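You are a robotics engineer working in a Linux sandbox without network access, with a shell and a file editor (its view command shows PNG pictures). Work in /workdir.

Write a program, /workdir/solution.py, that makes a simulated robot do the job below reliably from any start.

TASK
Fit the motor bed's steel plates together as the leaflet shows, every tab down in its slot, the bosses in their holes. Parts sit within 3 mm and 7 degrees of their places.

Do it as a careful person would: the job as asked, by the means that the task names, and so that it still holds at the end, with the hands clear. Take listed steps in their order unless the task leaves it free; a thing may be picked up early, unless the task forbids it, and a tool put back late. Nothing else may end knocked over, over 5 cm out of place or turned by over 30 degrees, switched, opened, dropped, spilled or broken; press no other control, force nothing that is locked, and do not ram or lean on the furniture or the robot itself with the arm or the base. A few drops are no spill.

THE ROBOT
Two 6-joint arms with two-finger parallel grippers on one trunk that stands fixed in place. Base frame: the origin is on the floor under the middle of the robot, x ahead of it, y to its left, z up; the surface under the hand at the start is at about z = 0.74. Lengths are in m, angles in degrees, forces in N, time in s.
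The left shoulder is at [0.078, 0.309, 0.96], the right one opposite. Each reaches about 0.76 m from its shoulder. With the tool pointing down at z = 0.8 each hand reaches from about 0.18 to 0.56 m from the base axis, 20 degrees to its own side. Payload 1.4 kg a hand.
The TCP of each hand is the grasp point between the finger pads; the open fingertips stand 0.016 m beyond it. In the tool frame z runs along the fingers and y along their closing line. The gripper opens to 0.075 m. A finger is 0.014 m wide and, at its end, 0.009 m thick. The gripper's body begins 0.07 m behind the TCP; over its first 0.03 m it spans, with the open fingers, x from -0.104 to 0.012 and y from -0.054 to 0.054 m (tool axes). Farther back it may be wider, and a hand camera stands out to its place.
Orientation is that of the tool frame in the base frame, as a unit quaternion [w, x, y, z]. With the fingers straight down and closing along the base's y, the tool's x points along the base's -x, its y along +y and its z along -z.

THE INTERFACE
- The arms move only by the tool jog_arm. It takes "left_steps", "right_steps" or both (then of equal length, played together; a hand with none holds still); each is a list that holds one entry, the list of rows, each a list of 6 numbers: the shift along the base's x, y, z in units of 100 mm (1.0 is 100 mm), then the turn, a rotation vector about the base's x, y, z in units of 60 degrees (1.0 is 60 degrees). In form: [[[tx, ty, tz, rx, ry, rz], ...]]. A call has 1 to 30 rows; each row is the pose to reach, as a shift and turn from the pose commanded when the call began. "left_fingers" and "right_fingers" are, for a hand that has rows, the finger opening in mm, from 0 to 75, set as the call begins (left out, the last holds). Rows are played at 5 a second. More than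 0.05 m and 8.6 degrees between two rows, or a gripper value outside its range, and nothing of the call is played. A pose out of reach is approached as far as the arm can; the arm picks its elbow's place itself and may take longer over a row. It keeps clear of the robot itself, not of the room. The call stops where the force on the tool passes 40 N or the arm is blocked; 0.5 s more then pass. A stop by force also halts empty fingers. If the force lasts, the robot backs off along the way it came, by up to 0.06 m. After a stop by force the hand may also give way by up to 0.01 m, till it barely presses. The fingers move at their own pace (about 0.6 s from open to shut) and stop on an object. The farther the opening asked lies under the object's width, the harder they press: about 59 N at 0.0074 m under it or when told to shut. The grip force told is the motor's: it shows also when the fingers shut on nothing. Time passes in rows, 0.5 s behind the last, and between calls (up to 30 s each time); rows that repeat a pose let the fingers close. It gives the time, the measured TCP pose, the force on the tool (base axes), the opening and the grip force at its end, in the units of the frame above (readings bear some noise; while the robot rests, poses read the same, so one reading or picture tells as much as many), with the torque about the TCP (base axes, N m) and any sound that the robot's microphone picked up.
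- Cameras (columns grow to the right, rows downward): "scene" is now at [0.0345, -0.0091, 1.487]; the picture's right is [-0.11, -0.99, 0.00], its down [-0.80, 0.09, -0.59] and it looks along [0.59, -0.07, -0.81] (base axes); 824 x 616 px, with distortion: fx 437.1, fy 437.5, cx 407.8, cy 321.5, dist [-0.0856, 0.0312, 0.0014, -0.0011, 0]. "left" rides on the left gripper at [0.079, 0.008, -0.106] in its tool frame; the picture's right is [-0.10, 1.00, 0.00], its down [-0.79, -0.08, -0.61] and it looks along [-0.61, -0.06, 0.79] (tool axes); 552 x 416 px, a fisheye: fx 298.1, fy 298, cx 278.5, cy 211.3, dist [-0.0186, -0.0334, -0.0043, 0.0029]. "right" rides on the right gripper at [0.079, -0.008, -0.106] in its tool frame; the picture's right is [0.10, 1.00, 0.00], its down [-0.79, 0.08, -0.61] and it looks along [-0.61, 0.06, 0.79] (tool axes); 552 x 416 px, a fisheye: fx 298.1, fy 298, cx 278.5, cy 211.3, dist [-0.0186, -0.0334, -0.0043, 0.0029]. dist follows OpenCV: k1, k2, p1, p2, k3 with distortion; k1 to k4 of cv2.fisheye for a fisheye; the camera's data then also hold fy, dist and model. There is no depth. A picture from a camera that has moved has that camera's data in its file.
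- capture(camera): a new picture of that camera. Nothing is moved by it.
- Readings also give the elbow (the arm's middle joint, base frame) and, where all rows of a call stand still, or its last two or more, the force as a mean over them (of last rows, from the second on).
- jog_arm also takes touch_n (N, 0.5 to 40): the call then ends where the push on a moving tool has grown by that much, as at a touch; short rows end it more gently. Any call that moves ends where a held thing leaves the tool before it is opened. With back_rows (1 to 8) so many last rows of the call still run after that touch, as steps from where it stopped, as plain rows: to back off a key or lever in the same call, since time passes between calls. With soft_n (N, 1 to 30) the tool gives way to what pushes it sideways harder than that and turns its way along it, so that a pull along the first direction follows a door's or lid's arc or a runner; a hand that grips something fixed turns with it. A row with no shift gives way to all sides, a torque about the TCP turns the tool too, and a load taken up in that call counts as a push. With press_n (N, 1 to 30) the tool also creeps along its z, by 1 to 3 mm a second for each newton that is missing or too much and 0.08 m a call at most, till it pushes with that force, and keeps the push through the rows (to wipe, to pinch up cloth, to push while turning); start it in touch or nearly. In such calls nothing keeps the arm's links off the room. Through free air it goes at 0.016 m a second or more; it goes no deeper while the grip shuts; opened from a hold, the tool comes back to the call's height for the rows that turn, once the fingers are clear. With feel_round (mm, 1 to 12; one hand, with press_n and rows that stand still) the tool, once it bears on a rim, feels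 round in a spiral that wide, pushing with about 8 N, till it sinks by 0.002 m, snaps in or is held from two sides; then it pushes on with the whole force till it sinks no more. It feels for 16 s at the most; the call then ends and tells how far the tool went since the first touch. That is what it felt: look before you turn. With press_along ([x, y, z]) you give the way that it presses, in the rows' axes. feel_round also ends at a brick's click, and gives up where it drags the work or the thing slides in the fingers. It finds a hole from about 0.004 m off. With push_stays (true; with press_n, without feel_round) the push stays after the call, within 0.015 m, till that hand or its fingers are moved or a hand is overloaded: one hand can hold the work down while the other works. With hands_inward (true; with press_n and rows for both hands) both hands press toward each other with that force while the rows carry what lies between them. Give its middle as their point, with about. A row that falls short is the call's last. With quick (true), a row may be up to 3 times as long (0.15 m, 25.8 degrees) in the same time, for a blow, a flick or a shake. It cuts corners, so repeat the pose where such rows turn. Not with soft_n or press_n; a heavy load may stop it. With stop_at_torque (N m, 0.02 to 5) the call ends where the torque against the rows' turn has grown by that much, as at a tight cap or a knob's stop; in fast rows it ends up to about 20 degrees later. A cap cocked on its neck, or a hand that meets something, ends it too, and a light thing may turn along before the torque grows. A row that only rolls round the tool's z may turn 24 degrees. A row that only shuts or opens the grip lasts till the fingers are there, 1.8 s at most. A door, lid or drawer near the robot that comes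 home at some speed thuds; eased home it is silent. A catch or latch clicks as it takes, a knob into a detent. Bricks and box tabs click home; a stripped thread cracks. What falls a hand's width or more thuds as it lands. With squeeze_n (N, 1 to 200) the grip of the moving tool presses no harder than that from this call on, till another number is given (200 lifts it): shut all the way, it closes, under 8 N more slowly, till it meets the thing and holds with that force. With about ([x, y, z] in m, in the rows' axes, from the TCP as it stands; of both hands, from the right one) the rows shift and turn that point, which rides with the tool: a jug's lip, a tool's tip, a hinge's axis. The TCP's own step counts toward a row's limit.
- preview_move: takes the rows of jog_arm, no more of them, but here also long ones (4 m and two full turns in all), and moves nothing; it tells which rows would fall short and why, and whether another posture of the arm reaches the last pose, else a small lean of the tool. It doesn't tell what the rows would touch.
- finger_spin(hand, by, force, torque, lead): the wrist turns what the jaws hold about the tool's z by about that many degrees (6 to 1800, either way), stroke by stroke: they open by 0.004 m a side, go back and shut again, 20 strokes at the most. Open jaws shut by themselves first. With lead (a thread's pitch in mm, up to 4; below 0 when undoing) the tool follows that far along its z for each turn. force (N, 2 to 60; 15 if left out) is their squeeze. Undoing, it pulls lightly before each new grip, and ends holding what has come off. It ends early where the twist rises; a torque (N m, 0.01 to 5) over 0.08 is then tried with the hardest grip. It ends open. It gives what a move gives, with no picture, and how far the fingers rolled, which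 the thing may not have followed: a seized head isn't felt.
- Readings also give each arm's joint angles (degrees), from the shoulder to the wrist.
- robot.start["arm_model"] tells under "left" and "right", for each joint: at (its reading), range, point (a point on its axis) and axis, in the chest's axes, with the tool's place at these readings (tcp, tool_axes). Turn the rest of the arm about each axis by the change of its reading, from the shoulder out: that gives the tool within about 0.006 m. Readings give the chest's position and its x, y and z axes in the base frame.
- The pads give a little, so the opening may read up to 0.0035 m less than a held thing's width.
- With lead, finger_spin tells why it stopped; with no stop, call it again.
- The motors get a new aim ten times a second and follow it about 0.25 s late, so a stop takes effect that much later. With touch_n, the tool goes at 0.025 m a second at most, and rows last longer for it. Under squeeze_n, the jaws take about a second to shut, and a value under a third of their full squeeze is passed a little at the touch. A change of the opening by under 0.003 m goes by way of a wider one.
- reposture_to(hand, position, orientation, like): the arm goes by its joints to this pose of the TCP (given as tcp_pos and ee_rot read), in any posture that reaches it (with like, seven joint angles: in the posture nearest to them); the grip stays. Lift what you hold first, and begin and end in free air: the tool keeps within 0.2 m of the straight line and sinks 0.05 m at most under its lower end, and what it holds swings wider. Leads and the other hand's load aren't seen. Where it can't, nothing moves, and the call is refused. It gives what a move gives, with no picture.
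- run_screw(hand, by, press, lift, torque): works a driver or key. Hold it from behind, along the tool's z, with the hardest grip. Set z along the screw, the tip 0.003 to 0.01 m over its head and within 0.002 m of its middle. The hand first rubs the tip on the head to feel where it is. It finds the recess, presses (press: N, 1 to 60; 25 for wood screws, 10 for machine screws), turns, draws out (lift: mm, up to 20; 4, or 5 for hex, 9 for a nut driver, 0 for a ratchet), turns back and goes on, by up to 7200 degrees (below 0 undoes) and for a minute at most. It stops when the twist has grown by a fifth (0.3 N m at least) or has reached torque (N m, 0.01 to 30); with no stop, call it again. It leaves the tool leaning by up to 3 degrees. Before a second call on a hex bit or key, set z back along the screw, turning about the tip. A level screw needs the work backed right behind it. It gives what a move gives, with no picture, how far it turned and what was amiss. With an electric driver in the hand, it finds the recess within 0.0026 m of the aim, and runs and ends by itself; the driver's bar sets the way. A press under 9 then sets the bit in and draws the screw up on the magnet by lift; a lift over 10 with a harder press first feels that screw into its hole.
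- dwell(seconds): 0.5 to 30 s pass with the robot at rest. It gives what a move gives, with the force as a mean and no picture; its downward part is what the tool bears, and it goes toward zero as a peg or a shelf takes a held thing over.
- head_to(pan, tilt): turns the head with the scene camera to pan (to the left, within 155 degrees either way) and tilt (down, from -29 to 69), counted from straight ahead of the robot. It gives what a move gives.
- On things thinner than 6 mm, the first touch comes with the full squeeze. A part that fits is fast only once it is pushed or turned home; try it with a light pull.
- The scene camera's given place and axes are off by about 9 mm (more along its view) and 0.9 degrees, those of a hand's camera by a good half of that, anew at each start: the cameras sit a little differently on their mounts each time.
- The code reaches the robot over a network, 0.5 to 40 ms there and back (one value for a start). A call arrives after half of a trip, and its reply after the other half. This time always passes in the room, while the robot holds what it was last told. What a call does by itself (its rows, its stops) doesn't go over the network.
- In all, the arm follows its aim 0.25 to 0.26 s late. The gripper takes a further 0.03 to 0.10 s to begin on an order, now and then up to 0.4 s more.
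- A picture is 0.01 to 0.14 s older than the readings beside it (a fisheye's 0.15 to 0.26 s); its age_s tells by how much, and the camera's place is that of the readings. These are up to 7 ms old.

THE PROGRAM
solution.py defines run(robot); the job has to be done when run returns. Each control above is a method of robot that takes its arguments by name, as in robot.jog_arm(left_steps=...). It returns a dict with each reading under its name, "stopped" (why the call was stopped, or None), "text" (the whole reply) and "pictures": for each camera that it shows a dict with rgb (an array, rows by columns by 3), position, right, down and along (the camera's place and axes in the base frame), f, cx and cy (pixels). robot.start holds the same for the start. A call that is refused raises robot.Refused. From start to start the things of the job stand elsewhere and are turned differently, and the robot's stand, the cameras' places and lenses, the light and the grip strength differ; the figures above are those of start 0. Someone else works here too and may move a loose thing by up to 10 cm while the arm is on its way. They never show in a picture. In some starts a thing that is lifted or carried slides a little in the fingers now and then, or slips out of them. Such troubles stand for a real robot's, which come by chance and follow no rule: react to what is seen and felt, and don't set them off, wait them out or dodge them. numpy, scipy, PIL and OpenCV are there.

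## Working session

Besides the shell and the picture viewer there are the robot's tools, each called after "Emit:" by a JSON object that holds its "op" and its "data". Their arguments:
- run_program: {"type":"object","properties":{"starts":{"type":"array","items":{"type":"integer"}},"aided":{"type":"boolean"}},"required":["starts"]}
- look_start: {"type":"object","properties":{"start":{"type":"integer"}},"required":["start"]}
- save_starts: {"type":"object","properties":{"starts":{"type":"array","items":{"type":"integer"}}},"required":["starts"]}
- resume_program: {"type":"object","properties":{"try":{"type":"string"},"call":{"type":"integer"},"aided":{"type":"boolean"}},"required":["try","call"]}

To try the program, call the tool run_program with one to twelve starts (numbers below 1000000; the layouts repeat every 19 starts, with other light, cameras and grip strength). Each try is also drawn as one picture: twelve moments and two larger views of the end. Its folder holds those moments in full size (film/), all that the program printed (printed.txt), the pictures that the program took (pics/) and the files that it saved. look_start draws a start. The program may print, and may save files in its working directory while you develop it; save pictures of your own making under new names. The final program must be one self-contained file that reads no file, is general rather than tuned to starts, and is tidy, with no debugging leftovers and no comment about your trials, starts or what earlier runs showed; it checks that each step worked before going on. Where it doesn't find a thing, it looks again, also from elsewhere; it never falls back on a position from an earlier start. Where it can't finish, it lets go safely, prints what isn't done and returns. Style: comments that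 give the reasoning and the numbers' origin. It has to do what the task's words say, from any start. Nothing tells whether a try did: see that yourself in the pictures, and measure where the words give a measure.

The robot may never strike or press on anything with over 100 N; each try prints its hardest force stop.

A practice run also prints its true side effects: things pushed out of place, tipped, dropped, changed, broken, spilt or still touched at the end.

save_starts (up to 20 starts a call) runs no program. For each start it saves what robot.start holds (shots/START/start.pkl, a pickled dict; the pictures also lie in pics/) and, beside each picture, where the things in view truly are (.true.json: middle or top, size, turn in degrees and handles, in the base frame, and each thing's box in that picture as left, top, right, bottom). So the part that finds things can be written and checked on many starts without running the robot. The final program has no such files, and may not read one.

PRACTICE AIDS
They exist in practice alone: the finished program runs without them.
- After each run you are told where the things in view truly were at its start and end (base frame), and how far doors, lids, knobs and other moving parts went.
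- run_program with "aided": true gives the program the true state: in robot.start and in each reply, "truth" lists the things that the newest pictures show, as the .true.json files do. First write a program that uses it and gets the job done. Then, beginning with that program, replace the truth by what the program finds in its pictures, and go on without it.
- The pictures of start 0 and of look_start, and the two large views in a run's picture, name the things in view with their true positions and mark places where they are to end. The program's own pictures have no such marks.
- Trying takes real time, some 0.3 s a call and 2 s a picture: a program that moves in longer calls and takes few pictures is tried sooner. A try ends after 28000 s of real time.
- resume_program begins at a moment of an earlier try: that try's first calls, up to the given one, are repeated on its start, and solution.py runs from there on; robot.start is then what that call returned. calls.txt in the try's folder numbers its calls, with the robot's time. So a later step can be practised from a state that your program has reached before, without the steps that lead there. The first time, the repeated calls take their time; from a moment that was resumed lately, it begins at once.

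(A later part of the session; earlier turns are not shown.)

```bash
cd /workdir && cat src/h_plan.py src/f_bench.py
```

```text
# --------------------------------------------------------------------------------------
# Choosing a hand and a grip that serve both where a part lies and where it is to go.
# --------------------------------------------------------------------------------------

ABOVE = 55 * MM                   # picks and places begin and end this far above
HALF_TURNS = [np.eye(4), turn(EZ, 180)]
# How high above its place a part first meets what it goes into.
ENTRY = {LONG_RIB: 7.4 * MM, MIDDLE_RIB: 56 * MM, END_RIB: 56 * MM, EYE: 7.4 * MM, RAIL: 6.5 * MM, BOSS: 6.5 * MM}


def places(sole):
    """The leaflet's steps 2 to 7: each part's shape and its pose, from the slots in the sole plate."""
    def at(shape, x, y, z=0.0, yaw=0.0):
        return Thing(shape, sole.pose @ shift(x * MM, y * MM, z * MM) @ turn(EZ, yaw))
    far = np.sign(sole.pose[0, 0])    # the far ones come first, so that the arms need not reach over the near ones
    return ([at(LONG_RIB, x * far, 0, yaw=90) for x in (28, -28)]
            + [at(MIDDLE_RIB, 0, y * far) for y in both_ways(25)]
            + [at(END_RIB, 0, y * far) for y in both_ways(75)]
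            + [at(EYE, 0, y * far) for y in both_ways(125)]
            + [at(RAIL, x * far, 0, 59.5, 90) for x in (46, -46)]
            + [at(BOSS, x * far, y, 71) for x in (46, -46) for y in both_ways(50)])


def open_places(bench):
    return [place for place in places(bench.sole)
            if not any(thing.shape is place.shape and np.linalg.norm(thing.middle - place.middle) < 8 * MM for thing in bench.fitted)]


class Grip:
    """The tool's pose in a part's frame, the part's width between the pads, and how little such a grip is liked."""

    def __init__(self, tool, width, cost=0.0):
        self.tool, self.width, self.cost = tool, width, cost


def tips_at(x, z, pitch):
    """The tool's pose with the middle of the pads' ends over x and their lowest corner at z (mm)."""
    axes = tool_axes(0, pitch)
    corners = np.array([(-7, 0, 16), (7, 0, 16)]) @ axes.T
    return pose((np.array([x, 0, z - corners[:, 2].min()]) - [1, 1, 0] * (axes @ [0, 0, 10])) * MM, axes)


def pads_at(x, z, pitch, beyond=6):
    """The tool's pose with the fingertips reaching `beyond` the point (x, z), all in mm."""
    return pose(np.array([x, 0, z]) * MM, tool_axes(0, pitch)) @ shift(z=(beyond - 16) * MM)


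def edge_grips(shape):
    """Across a plate that has fallen flat, from either face: over an eye's width, or over a rib's height."""
    if shape is EYE:
        spans = [(shift(z=z * MM) @ turn(EZ, 90) @ turn(EY, 90), 48, abs(z - 20) / 4) for z in (20, 14, 26)]
    else:
        spans = [(shift(x * MM, 0, (low + high) / 2 * MM) @ turn(EX, 90), high - low, (x / 40) ** 2)
                 for half, low, high in {LONG_RIB: ((0, 0, 56), (45, -7.4, 56), (55, -7.4, 56)),
                                         MIDDLE_RIB: ((0, 0, 56), (46, 0, 62.5)),
                                         END_RIB: ((0, 0, 56), (41, 0, 62.5), (52, -7.4, 62.5))}[shape]
                 for x in {half, -half}]
    return [Grip(frame @ flip @ tips_at(0, -2.2, pitch), width * MM, 3 + cost + (pitch / 50) ** 2)
            for frame, width, cost in spans for flip in HALF_TURNS for pitch in (-50, -40, -30, -15, 0, 15)]


def grips_for(shape):
    """Grips with the pads flat on the part, which leave it free to go into its place."""
    if shape is EYE:
        return [Grip(tips_at(0, 33, pitch), 5 * MM, (pitch / 50) ** 2) for pitch in range(-60, 21, 10)] + edge_grips(EYE)
    if shape in PLATES:           # over its middle, so that its weight does not twist it out of the pads
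        return [Grip(tips_at(x, z, pitch), 5 * MM, (x / 20) ** 2 + (pitch / 50) ** 2 + (z - 29) / 8)
                for pitch in range(-60, 21, 10) for z in (29, 37) for x in (0, -6, -12, -16, 8, -50, 50)]
    if shape is RAIL:             # the tips end level with its underside, which is to lie on the ribs
        return [Grip(tips_at(x, -3, pitch), 34 * MM, (x / 12) ** 2 + (pitch / 35) ** 2)
                for pitch in range(-50, 21, 10) for x in [0] + both_ways(10, 20)]
    return [Grip(tips_at(x, z, pitch), 21.6 * MM, (pitch / 45) ** 2 + (z + 5.5) / 3 + abs(x) / 2)
            for pitch in (0, -15, -30, -40, -50, -56, -62, -67, -72, 20, 33, 38) for z in (-5.5, -1)
            for x in ((0, 3 * np.sign(pitch)) if abs(pitch) > 40 else (0,))]


def side_grips(shape):
    """On the faces of a plate that has fallen aslant, from any side of its outline."""
    grips, pads = [], grid(3 * MM, 6 * MM, 0, 6 * MM) + [0, 0, 10 * MM]
    for pitch, aside, depth in itertools.product(range(-170, 181, 20), (0, -25, 25), (24, 14)):
        axes = tool_axes(0, pitch)
        line = shape.middle + (axes[:, 0] * aside + np.arange(-110, 111)[:, None] * axes[:, 2]) * MM
        tool = pose(line[np.argmax(shape.distance(line) < 0)] + (depth - 16) * MM * axes[:, 2], axes)
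        if np.mean(shape.distance(apply(tool, pads)) < 0) > 0.7 and Obstacles([Thing(shape, np.eye(4))], floor=-1).clearance(
                hand_things(tool, WIDE)[2:]) > 5 * MM:
            grips.append(Grip(tool, 5 * MM, 3 + (np.linalg.norm(tool[:3, 3] - shape.middle) / 0.03) ** 2 + (24 - depth) / 8))
    return grips


@functools.lru_cache(maxsize=None)
def makeshift_grips(shape):
    """Grips that are good enough to bring a part to where it can be taken properly."""
    if shape is RAIL:
        return [Grip(tips_at(x, -3, pitch), 34 * MM, (x / 30) ** 2 + (pitch / 35) ** 2)
                for pitch in range(-50, 21, 10) for x in both_ways(35, 50)]
    if shape is BOSS:             # from any side of one that lies or stands on its head, by its ends, and at arm's length
        ends = pose((0, 0, -3.25 * MM), np.array([EZ, EX, EY]))
        return ([Grip(pads_at(0, z, pitch, beyond), 21.6 * MM, 4 - beyond / 2 + abs(z) / 4)
                 for pitch in both_ways(*range(66, 155, 8)) + [180] for z, beyond in ((0, 6), (0, 2), (4, 2), (-4, 2), (0, 0))]
                + [Grip(ends @ flip @ turn(EX, skew) @ pads_at(0, 0, pitch, beyond), (22.5 + abs(skew) / 6) * MM,
                        6 - beyond / 2 + (pitch / 45) ** 2 + abs(skew) / 6)
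                   for flip in HALF_TURNS for pitch in range(-45, 31, 15) for beyond, skew in ((6, 0), (1, 0), (2, 14), (2, -14))]
                + [Grip(pads_at(0, z, pitch, 2.5), 21.6 * MM, 4 + z / 2 + (pitch / 45) ** 2)
                   for pitch in range(-44, -70, -3) for z in (0, 4)])
    return side_grips(shape) + ([] if shape is EYE else edge_grips(shape))


def look_alikes(shape, place):
    """The poses in which a part looks the same, and the pads can still be about level."""
    yaws = (0, 180)
    if shape is BOSS:
        yaws = [yaw + more for yaw in yaws for more in (0, 14, -14)] if lying(Thing(shape, place)) else range(0, 360, 15)
    return place @ np.array([turn(EZ, yaw) for yaw in yaws])


def tidy_pose(thing):
    """Of the poses that look the same, the one that the grips are made for."""
    if thing.shape is RAIL and thing.pose[2, 2] < 0:
        thing.pose = thing.pose @ turn(EX, 180)
    if thing.shape is BOSS and thing.home is None:        # with its y level
        thing.pose = thing.pose @ turn(EZ, heading(thing.pose[2, :2]))


def upward(tool):
    """The way up on which the pads stay in their planes."""
    return unit(EZ - tool[..., 2, 1:2] * tool[..., :3, 1])


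def above(tool, by):
    raised = tool.copy()
    raised[..., :3, 3] += upward(tool) * by
    return raised


def strain(room):
    """The cost of working so many degrees from a joint's limit."""
    return (np.maximum(0, 25 - room) / 12) ** 2 - room / 1000


def best_end(arm, poses, grip, opening, obstacles, rise, limit=np.inf):
    """Of the part's poses, the one at which the arm stays farthest from its limits and from other things, and the cost."""
    tools = poses @ grip.tool
    if tools[:, 2, 2].min() > -0.25:
        return np.inf, None
    tools = np.array([above(tools, z) for z in (3 * MM, rise / 2, rise)])        # the tips may just touch below
    room = np.minimum(leeway(arm.rough_angles(tools[0])), leeway(arm.rough_angles(tools[2])))
    costs = np.where((room > 1) & (tools[0, :, 2, 2] < -0.25), strain(room) + 8 * tools[0, :, 2, 1] ** 2, np.inf)
    best = None
    for i in np.argsort(costs):
        if not costs[i] < limit - 0.1:
            break
        gap = 10 * MM
        if tools[0, i, 0, 3] < 0.42:      # near the robot; when the hand presses, its command lies some 12 mm lower
            gap = min(gap, *(own_gap(arm.hand, arm.rough_angles(tool)) - 2 * MM
                             for tool in (shift(z=-15 * MM) @ tools[0, i], tools[1, i], tools[2, i])))
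        for tool in tools[:, i]:
            gap = obstacles.clearance(hand_things(tool, opening), gap) if gap > 0.5 * MM else gap
        cost = costs[i] + ((10 - gap / MM) / 5) ** 2 + 4 * max(0, 1.5 - gap / MM)
        if gap > 0.5 * MM and cost < limit:
            limit, best = cost, poses[i]
    return (np.inf, None) if best is None else (limit, best)


class Plan:
    """The arm takes the part, posed as `start`, with the fingers `spare` wider than it, and sets it down at `goal`."""

    def __init__(self, cost, arm, grip, thing, start, spare, goal=None):
        self.cost, self.arm, self.grip, self.thing, self.start, self.spare, self.goal = cost, arm, grip, thing, start, spare, goal


def as_held(arm):
    """A plan that begins with the part in the hand."""
    return Plan(0.0, arm, Grip(inverse(arm.grip), arm.opening), arm.held, None, 0.0)


def cheapest(plans):
    return min((plan for plan in plans if plan), key=lambda plan: plan.cost, default=None)


def around(bench, part, at_its_turn=False):
    """What is in the way of handling this part, now or once the parts that come before it are in their places."""
    earlier = PARTS[:PARTS.index(part.shape)] if at_its_turn else ()
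    things = [thing for thing in bench.things if thing is not part and (thing.shape not in earlier or thing in bench.fitted)]
    return Obstacles(things + [place for place in open_places(bench) if place.shape in earlier], bench.wall)


def lift_height(shape):
    return max(ABOVE, ENTRY[shape] + 12 * MM)


def plan_picks(bench, thing, grips, obstacles):
    """The ways to take hold of the part, best first."""
    tidy_pose(thing)
    plans, starts = [], look_alikes(thing.shape, thing.pose)
    beside = [other for other in obstacles.things if not thing.overlaps([other])]     # an overlap is only an error of sight

    @functools.lru_cache(maxsize=None)
    def pinned(*way):             # whether something lies on it, when it is lifted this way
        return any(Thing(thing.shape, pose(np.array(way) * z * MM) @ thing.pose).overlaps(beside) for z in (5, 10, 15, 25))
    for grip, arm in itertools.product(sorted(grips, key=lambda grip: grip.cost), bench.arms.values()):
        worst = min([plan.cost for plan in plans], default=np.inf) + (3 if len(starts) > 6 else 10)
        for spare, more in ((16 * MM, 0), (8 * MM, 1.5)) if grip.cost < worst else ():
            spare = min(spare, WIDE - grip.width)
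            cost, start = best_end(arm, starts, grip, grip.width + spare, obstacles, lift_height(thing.shape), worst - grip.cost)
            if start is not None and not pinned(*np.round(upward(start @ grip.tool), 2)):
                # What has been tried on this part, and did not end well, is tried again only for want of better.
                more += 2 * sum(hand == arm.hand and np.allclose(tool, grip.tool) for hand, tool in thing.tried)
                plans.append(Plan(grip.cost + cost + more, arm, grip, thing, start, spare))
                break
    return sorted(plans, key=lambda plan: plan.cost)


def any_picks(bench, thing, obstacles):
    return plan_picks(bench, thing, grips_for(thing.shape) + makeshift_grips(thing.shape), obstacles)


def hindrances(bench, thing):
    """The fewest rails and bosses without which the part could be taken up with ease."""
    movable = [part for part in bench.loose if part is not thing and part.shape not in PLATES and part.moves < 9]
    picks = any_picks(bench, thing, Obstacles([other for other in bench.things if other not in movable + [thing]], bench.wall))

    def hit_by(pick):
        tools = [above(pick.start @ pick.grip.tool, z) for z in (3 * MM, ABOVE / 2, ABOVE)]
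        movers = [mover for tool in tools for mover in hand_things(tool, pick.grip.width + pick.spare)]
        movers += [Thing(thing.shape, shift(z=z) @ thing.pose) for z in (8 * MM, 16 * MM)]
        return [part for part in movable if Obstacles([part], floor=0).clearance(movers) < 3 * MM]
    return min((hit_by(pick) for pick in picks[:8] if pick.cost < 10), key=len, default=[])


def plan_move(picks, goal, obstacles, rise=ABOVE):
    """The best of the picks for bringing the part to this pose; None if none will do."""
    best = None
    for pick in picks:
        limit = (best.cost if best else np.inf) - pick.cost
        if limit > 0.2:
            opening = min(pick.grip.width + 10 * MM, WIDE)
            cost, end = best_end(pick.arm, look_alikes(pick.thing.shape, goal), pick.grip, opening, obstacles, rise, limit)
            if end is not None:
                best = Plan(pick.cost + cost, pick.arm, pick.grip, pick.thing, pick.start, pick.spare, end)
    return best


def plan_fitting(bench, part, place, lying_at=None):
    """The best way to take the part, at its turn, from where it lies or would lie straight into its place."""
    obstacles = around(bench, part, True)
    picks = plan_picks(bench, part if lying_at is None else Thing(part.shape, lying_at), grips_for(part.shape), obstacles)
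    return plan_move(picks, place.pose, obstacles, ENTRY[part.shape] + 32 * MM)


def open_spots(bench):
    """Spots on the bench with the way to them from the nearer shoulder, the handiest first."""
    spots = grid(0.03, 0.21, 0.57) + [bench.edge + 0.2, 0]
    ways = [spot - SHOULDER[HANDS[int(spot[1] < 0)]][:2] for spot in spots]
    return sorted(((abs(np.linalg.norm(way) - 0.4) + 0.2 * abs(spot[1]), *spot, heading(way)) for spot, way in zip(spots, ways)))


def with_room(bench, thing, poses, room):
    """Those of the poses at which the part has this much room about it."""
    obstacles = Obstacles([other for other in bench.things if other is not thing], bench.wall - 0.05, floor=0)
    for place in poses:
        there = Thing(thing.shape, place)
        if there.probes[:, 0].min() > bench.edge and obstacles.clearance([there], room) >= room:
            yield place


def free_grooves(bench, thing):
    """The poses in which a plate could stand in one of the stands."""
    grooves = [stand.pose @ standing(thing.shape, *spot.pose[:2, 3] / MM).pose
               for stand in bench.fixtures for spot in STANDS.get(stand.shape, []) if thing.shape in PLATES]
    parts = Obstacles([other for other in bench.things if other.shape in PARTS and other is not thing])
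    return [place for place in grooves if parts.clearance([Thing(thing.shape, place)]) > 6 * MM]
< truncated lines 274-312 >
...room in (50 * MM, 20 * MM):
        poses = (lowered(x, y, tool_axes(yaw, pitch)) for _, x, y, yaw in open_spots(bench) for pitch in (0, -25))
        plans = (plan_move([as_held(arm)], place, around(bench, arm.held)) for place in with_room(bench, arm.held, poses, room))
        plan = next(filter(None, plans), None)
        if plan:
            return plan
    return None


@functools.lru_cache(maxsize=None)
def meeting_poses(arm):
    """Poses of the tool over the middle of the bench, leaning to one side and well within the arm's range, and their costs."""
    options = np.array(list(itertools.product((0.33, 0.41), (-0.09, 0, 0.09), (0.88, 0.93), range(-150, 151, 15),
                                              range(-45, 31, 15), both_ways(30, 45, 60))))
    tools = np.array([pose(option[:3], tool_axes(*option[3:])) for option in options])
    room = np.minimum(*(leeway(arm.rough_angles(tools @ shift(z=back))) for back in (0, -ABOVE)))
    good = (room > 10) & (tools[:, 2, 2] < -0.35)
    return tools[good], (strain(room) + 20 * (options[:, 2] - 0.88) + (options[:, 5] / 60) ** 2)[good]


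def plan_passing(bench, picks):
    """The best of the picks for holding a plate out to the other hand, and how that hand takes it by its faces."""
    thing = picks[0].thing
    others = [other for other in bench.things if other is not thing]
    faces = sorted((grip for grip in grips_for(thing.shape) if grip.width < 6 * MM), key=lambda grip: grip.cost)
    for pick in picks[:12]:
        giver, taker, wide = pick.arm, bench.arms[other(pick.arm.hand)], min(pick.grip.width + 12 * MM, WIDE)
        first = Obstacles([], floor=-1, arm=hand_things(pick.grip.tool, wide))
        seconds = [(grip, flip) for grip in faces for flip in HALF_TURNS
                   if first.clearance(hand_things(flip @ grip.tool, 21 * MM), 3 * MM) >= 3 * MM]
        rated, (tools, costs) = [], meeting_poses(giver)
        for grip, flip in seconds[:24]:
            poses = tools @ (inverse(pick.grip.tool) @ flip)
            room = leeway(taker.rough_angles(poses @ grip.tool))
            total = np.where((room > 10) & ((poses @ grip.tool)[:, 2, 2] < -0.5), costs + grip.cost + strain(room), np.inf)
            rated += [(total[i], tools[i], grip, poses[i]) for i in np.argsort(total)[:10] if total[i] < np.inf]
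        for cost, tool, grip, place in sorted(rated, key=lambda entry: entry[0])[:60]:
            angles = giver.rough_angles(tool)
            obstacles = Obstacles(others, bench.wall, arm=giver.things(angles, wide))
            approach = [taker.rough_angles(above(place @ grip.tool, z)) for z in (0, ABOVE / 2, ABOVE)]
            if (Obstacles(others).clearance([Thing(thing.shape, place)]) > 15 * MM
                    and bench.clearance(giver, angles, Obstacles(others), wide) > 15 * MM
                    and all(leeway(at) > 5 and bench.clearance(taker, at, obstacles, 21 * MM) > 2 * MM for at in approach)):
                offer = Plan(pick.cost, giver, pick.grip, thing, pick.start, pick.spare, tool @ inverse(pick.grip.tool))
                return offer, Plan(cost, taker, grip, thing, place, 16 * MM)
    return None


# --------------------------------------------------------------------------------------
# The bench: what is known to be where, and looking and moving about on it.
# --------------------------------------------------------------------------------------

TALLEST = TABLE + 0.085           # the plates in their stands, and the finished work, are a little lower than this


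def note(*words):
    print(*words, flush=True)


def other(hand):
    return HANDS[hand == "left"]


def viewpoint(hand, target, yaw, pitch, distance, roll=0.0, aside=0.0):
    """The tool's pose from which the target shows 17 degrees above the picture's middle, clear of the fingers."""
    camera = pose(axes=tool_axes(yaw, pitch, roll)) @ MOUNT[hand]
    sight = camera[:3, :3] @ rotation(EY * aside * DEG) @ rotation(EX * 17 * DEG) @ EZ
    return pose(target - sight * distance, camera[:3, :3]) @ inverse(MOUNT[hand])


class Bench:
    """The sole plate, where the first scene picture puts it, is the measure of all places."""

    def __init__(self, robot):
        self.link = Link(robot)
        self.arms = {hand: Arm(self.link, hand) for hand in HANDS}
        self.sole = None
        self.fitted = []          # parts that are in their places
        self.loose = []           # parts that are not
        self.missing = []         # parts that have to be looked for
        self.fixtures = []        # the leaflet, the stands, the rest and the block
        self.floor = TALLEST      # while it is not known what stands where, the arms stay above this
        self.wall = 0.72
        self.scene_error = np.eye(4)

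    @property
    def things(self):
        return ([self.sole] if self.sole else []) + self.fitted + self.loose + self.fixtures

    @property
    def region(self):
        """Two corners of the part of the bench that the arms work on. It ends about 5 cm in front of the sole plate."""
        return np.array([(self.edge - 0.04, -0.66), (self.wall, 0.66)])

    @property
    def edge(self):
        """Nothing is brought nearer to the bench's front edge than the sole plate lies."""
        return self.sole.probes[:, 0].min()

    def holder(self, thing):
        return next((arm for arm in self.arms.values() if arm.held is thing), None)

    def obstacles(self, arm):
        """All that this arm and its load must keep clear of."""
        things = [thing for thing in self.things if thing is not arm.held]
        return Obstacles(things, self.wall, self.floor, self.arms[other(arm.hand)].things())

    # ---- moving ----

    def clearance(self, arm, angles, obstacles, opening=None):
        things = arm.things(angles, opening)
        del things[4]             # the upper arm is always near the deck that it stands on, and near nothing else
        if arm.held:
            things.append(Thing(arm.held.shape, things[2].pose @ arm.grip))
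        return min(obstacles.clearance(things), own_gap(arm.hand, angles))

    def route(self, arm, goal, opening=None, rooms=(20 * MM, 8 * MM)):
        """Postures to go through, by the joints, to reach the goal with as much room as can be had."""
        obstacles, start = self.obstacles(arm), arm.goal
        ends = [(arm.tool_at(end)[:3, 3], self.clearance(arm, end, obstacles, opening) - 2 * MM) for end in (start, goal)]

        def clear(angles, room):  # an end may be tight; the room has to grow with the distance from it
            at = arm.tool_at(angles)[:3, 3]
            need = min(room, *(gap + 0.12 * np.linalg.norm(at - end) for end, gap in ends))
            return self.clearance(arm, angles, obstacles, opening) >= need

        def lifted(angles, up, back):
            angles = arm.angles_for(shift(z=up) @ arm.tool_at(angles) @ shift(z=-back))
            return np.clip(angles, LOWEST + np.array([3, 3, 14, 3, 3, 3]) * DEG, HIGHEST - 3 * DEG)
        detours = [[]]
        for by in ((0.04, 0), (0.1, 0), (0.05, 0.08)):
            first, last = lifted(start, *by), lifted(goal, *by)
            detours += [[first], [last], [first, last], [first, lifted((first + last) / 2, 0.05, 0), last]]
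        detours.append([first, self.parking(arm), last])
        for room, vias in itertools.product(rooms, detours):
            stops = [start, *vias, goal]
            if all(clear(angles, room) for a, b in zip(stops, stops[1:]) for angles in arm.between(a, b, 20 * MM, 6)):
                return stops[1:]
        return None

    def travel(self, arm, goal, fingers=None):
        if not arm.aim_known:
            arm.renew_aim()
        stops = self.route(arm, goal, fingers)
        if stops is None:
            raise Trouble(f"no clear way for the {arm.hand} arm")
        step = 30 * MM if arm.held else 40 * MM
        path = [angles for a, b in zip([arm.goal] + stops, stops) for angles in arm.between(a, b, step, 6.5, ease=True)]
        arm.drift = np.zeros(6)
        # The last rows stand still, as a hand's picture is a quarter of a second old when it comes.
        arm.follow(path + [goal] * 2, fingers=fingers)
        arm.learn_lag(0.2)

    def parking(self, arm):
        side = 1 if arm.hand == "left" else -1
        return backward(arm.hand, pose((0.22, side * 0.55, 0.96), tool_axes(side * 30, -10)))

    def park(self, *arms):
        """Put these arms aside. An empty hand that is in the way of one of them goes first."""
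        for arm in arms:
            if np.abs(arm.goal - self.parking(arm)).max() > DEG:
                second = self.arms[other(arm.hand)]
                if not second.held and not self.route(arm, self.parking(arm)):
                    self.travel(second, self.parking(second))
                self.travel(arm, self.parking(arm))

    # ---- looking ----

    def register(self, view, spread):
        """Correct the camera's pose by the sole plate and what is fitted on it; the fit, if they show well enough."""
        anchors, frame = [self.sole] + self.fitted, pose(view.eye)
        edges = Edges(view, anchors, self.things)
        if len(edges) < 100:
            return None
        middle = edges.points.mean(0)
        doubt = np.linalg.norm(spread[:3]) + np.linalg.norm(spread[3:]) * np.linalg.norm(middle - view.eye)
        result = fit([view], anchors, frame, spread, self.things) if doubt < 6 * MM else None
        if result is None or result.support < 0.5:
            wide = np.clip(1.5 * doubt, 10 * MM, 56 * MM)
            turns = [0] + both_ways(3, 6) if doubt > 12 * MM else [0]
            depths = [0] + both_ways(0.012) if doubt > 12 * MM else [0]
            motions = [about(middle, turn(EZ, a)) @ pose(unit(middle - view.eye) * d) for a in turns for d in depths]
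            starts = scan([edges], motions, grid(2 * MM, wide, wide) @ view.pose[:3, :2].T, 2.0)
            result = best_fit([view], anchors, frame, np.maximum(spread, spreads(2, 0.4)), self.things, starts,
                              reach=(6, 4, 2.5, 1.5, 1, 1))
        if result.support < 0.4 or result.count < 80:
            return None
        view.pose = inverse(result.motion) @ view.pose
        return result

    def look(self, camera):
        """A new picture, with the camera's pose as well as it can be known."""
        view = View(self.link.picture(camera))
        view.blockers = [thing for hand in HANDS if hand != camera for thing in self.arms[hand].things()]
        if camera == "scene":
            view.pose = view.told @ self.scene_error
            view.anchored = self.sole is not None and self.register(view, spreads(1, 0.15)) is not None
            return view
        arm = self.arms[camera]
        calibration = arm.calibration
        state = (arm.angles, arm.side, arm.load)
        view.pose, slopes = calibration.camera(*state)
        blank_own_hand(view, calibration.mount, arm.opening)
        arm.newest_view = view
        spread = 1.5 * np.sqrt(np.diag(slopes @ calibration.covariance @ slopes.T) + calibration.SCATTER ** 2)
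        if arm.held:
            arm.held.pose = view.pose @ inverse(calibration.mount) @ arm.grip
        result = self.register(view, spread)
        view.anchored = result is not None
        if view.anchored and np.all(np.diag(result.covariance) < spreads(1.0, 0.25) ** 2):
            calibration.learn(state, view.pose, result.covariance)
        tool = view.pose @ inverse(calibration.mount)
        arm.drift = difference(tool, calibration.tool(*state)[0])
        if arm.held:
            arm.held.pose = tool @ arm.grip
        return view

    def look_at(self, arm, target, yaw, pitch, roll=0.0):
        """A picture of the target from about this side, as near as is safe; none if the arm cannot get there."""
        obstacles = self.obstacles(arm)
        options = itertools.product((0.26, 0.3, 0.34, 0.38), (0, -10, -20, -30))
        for distance, more in sorted(options, key=lambda option: option[0] - 0.005 * option[1]):
            goal = arm.angles_for(viewpoint(arm.hand, target, yaw, pitch + more, distance, roll))
            if leeway(goal) > 4 and self.clearance(arm, goal, obstacles, WIDE) >= Obstacles.FAR and self.route(arm, goal, WIDE):
                try:
                    self.travel(arm, goal, fingers=WIDE)
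                except Trouble as trouble:
                    note(trouble)
                    break
                return [self.look(arm.hand)]
        return []

    def find_sole(self):
        for pan, tilt in ((0, 58), (12, 50), (-12, 64)):
            self.link.call("head_to", pan=pan, tilt=tilt)
            view = self.look("scene")
            level = shift(z=TABLE + 8 * MM)
            turns = [turn(EZ, a) @ level for a in range(-90, 90, 3)]
            fits = []
            edge_map = EdgeMap([view], ((0.16, -0.45), (0.8, 0.45)))
            for _, place in edge_map.find(*top_edges([Thing(SOLE, np.eye(4))], 200), turns):
                sole = Thing(SOLE, place)
                # The camera is off by about 9 mm and 0.9 degrees; seen from the plate, that is a tilt and a lift.
                result = fit([view], [sole], place, spreads((5, 5, 12), (0.9, 0.9, 3)), reach=(5, 4, 2.5, 1.5, 1, 1))
                fits.append((result.evidence, result.support, result.motion @ place))
            _, support, seen = max(fits, key=lambda entry: entry[0])
            if support > 0.4:
                spot = view.on_level(view.project(seen[:3, 3]), level[2, 3])
                self.sole = Thing(SOLE, pose(spot) @ turn(EZ, heading(seen[:3, 0])))
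                view.pose = self.sole.pose @ inverse(seen) @ view.pose
                self.scene_error = inverse(view.told) @ view.pose
                return view
        raise Trouble("the sole plate is not to be seen")

    def calibrate(self, arm):
        """Look at the sole plate from postures like those of the work. The pictures also serve the survey."""
        side = 1 if arm.hand == "right" else -1
        middle, views, first = self.sole.pose[:3, 3], [], self.link.robot.start["pictures"][arm.hand]
        arm.calibration.mount = find_mount(arm.hand, [first], arm.opening)
        # Shift of the aim from the plate's middle (ahead, outward), then yaw, pitch and roll in degrees.
        for number, (ahead, outward, yaw, pitch, roll) in enumerate((
                (0, 0, 35, -10, 0), (-0.03, 0, 100, -5, 10), (0.08, -0.05, 60, -40, -10), (0.18, 0, 25, -35, 0),
                (0.25, 0.05, 20, -5, 0), (0.2, 0.22, 10, -15, 0), (0, 0.06, -15, -5, -12), (0, 0.2, 0, -15, 10), (0, 0.26, 70, -25, 0))):
            views += self.look_at(arm, middle + [ahead, -side * outward, 0], side * yaw, pitch, side * roll)
            if number == 3:       # against several backgrounds the fingers show best
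                arm.calibration.mount = find_mount(arm.hand, [first] + [view.picture for view in views], arm.opening)
                arm.calibration.solve()
        self.park(arm)
        return views
```

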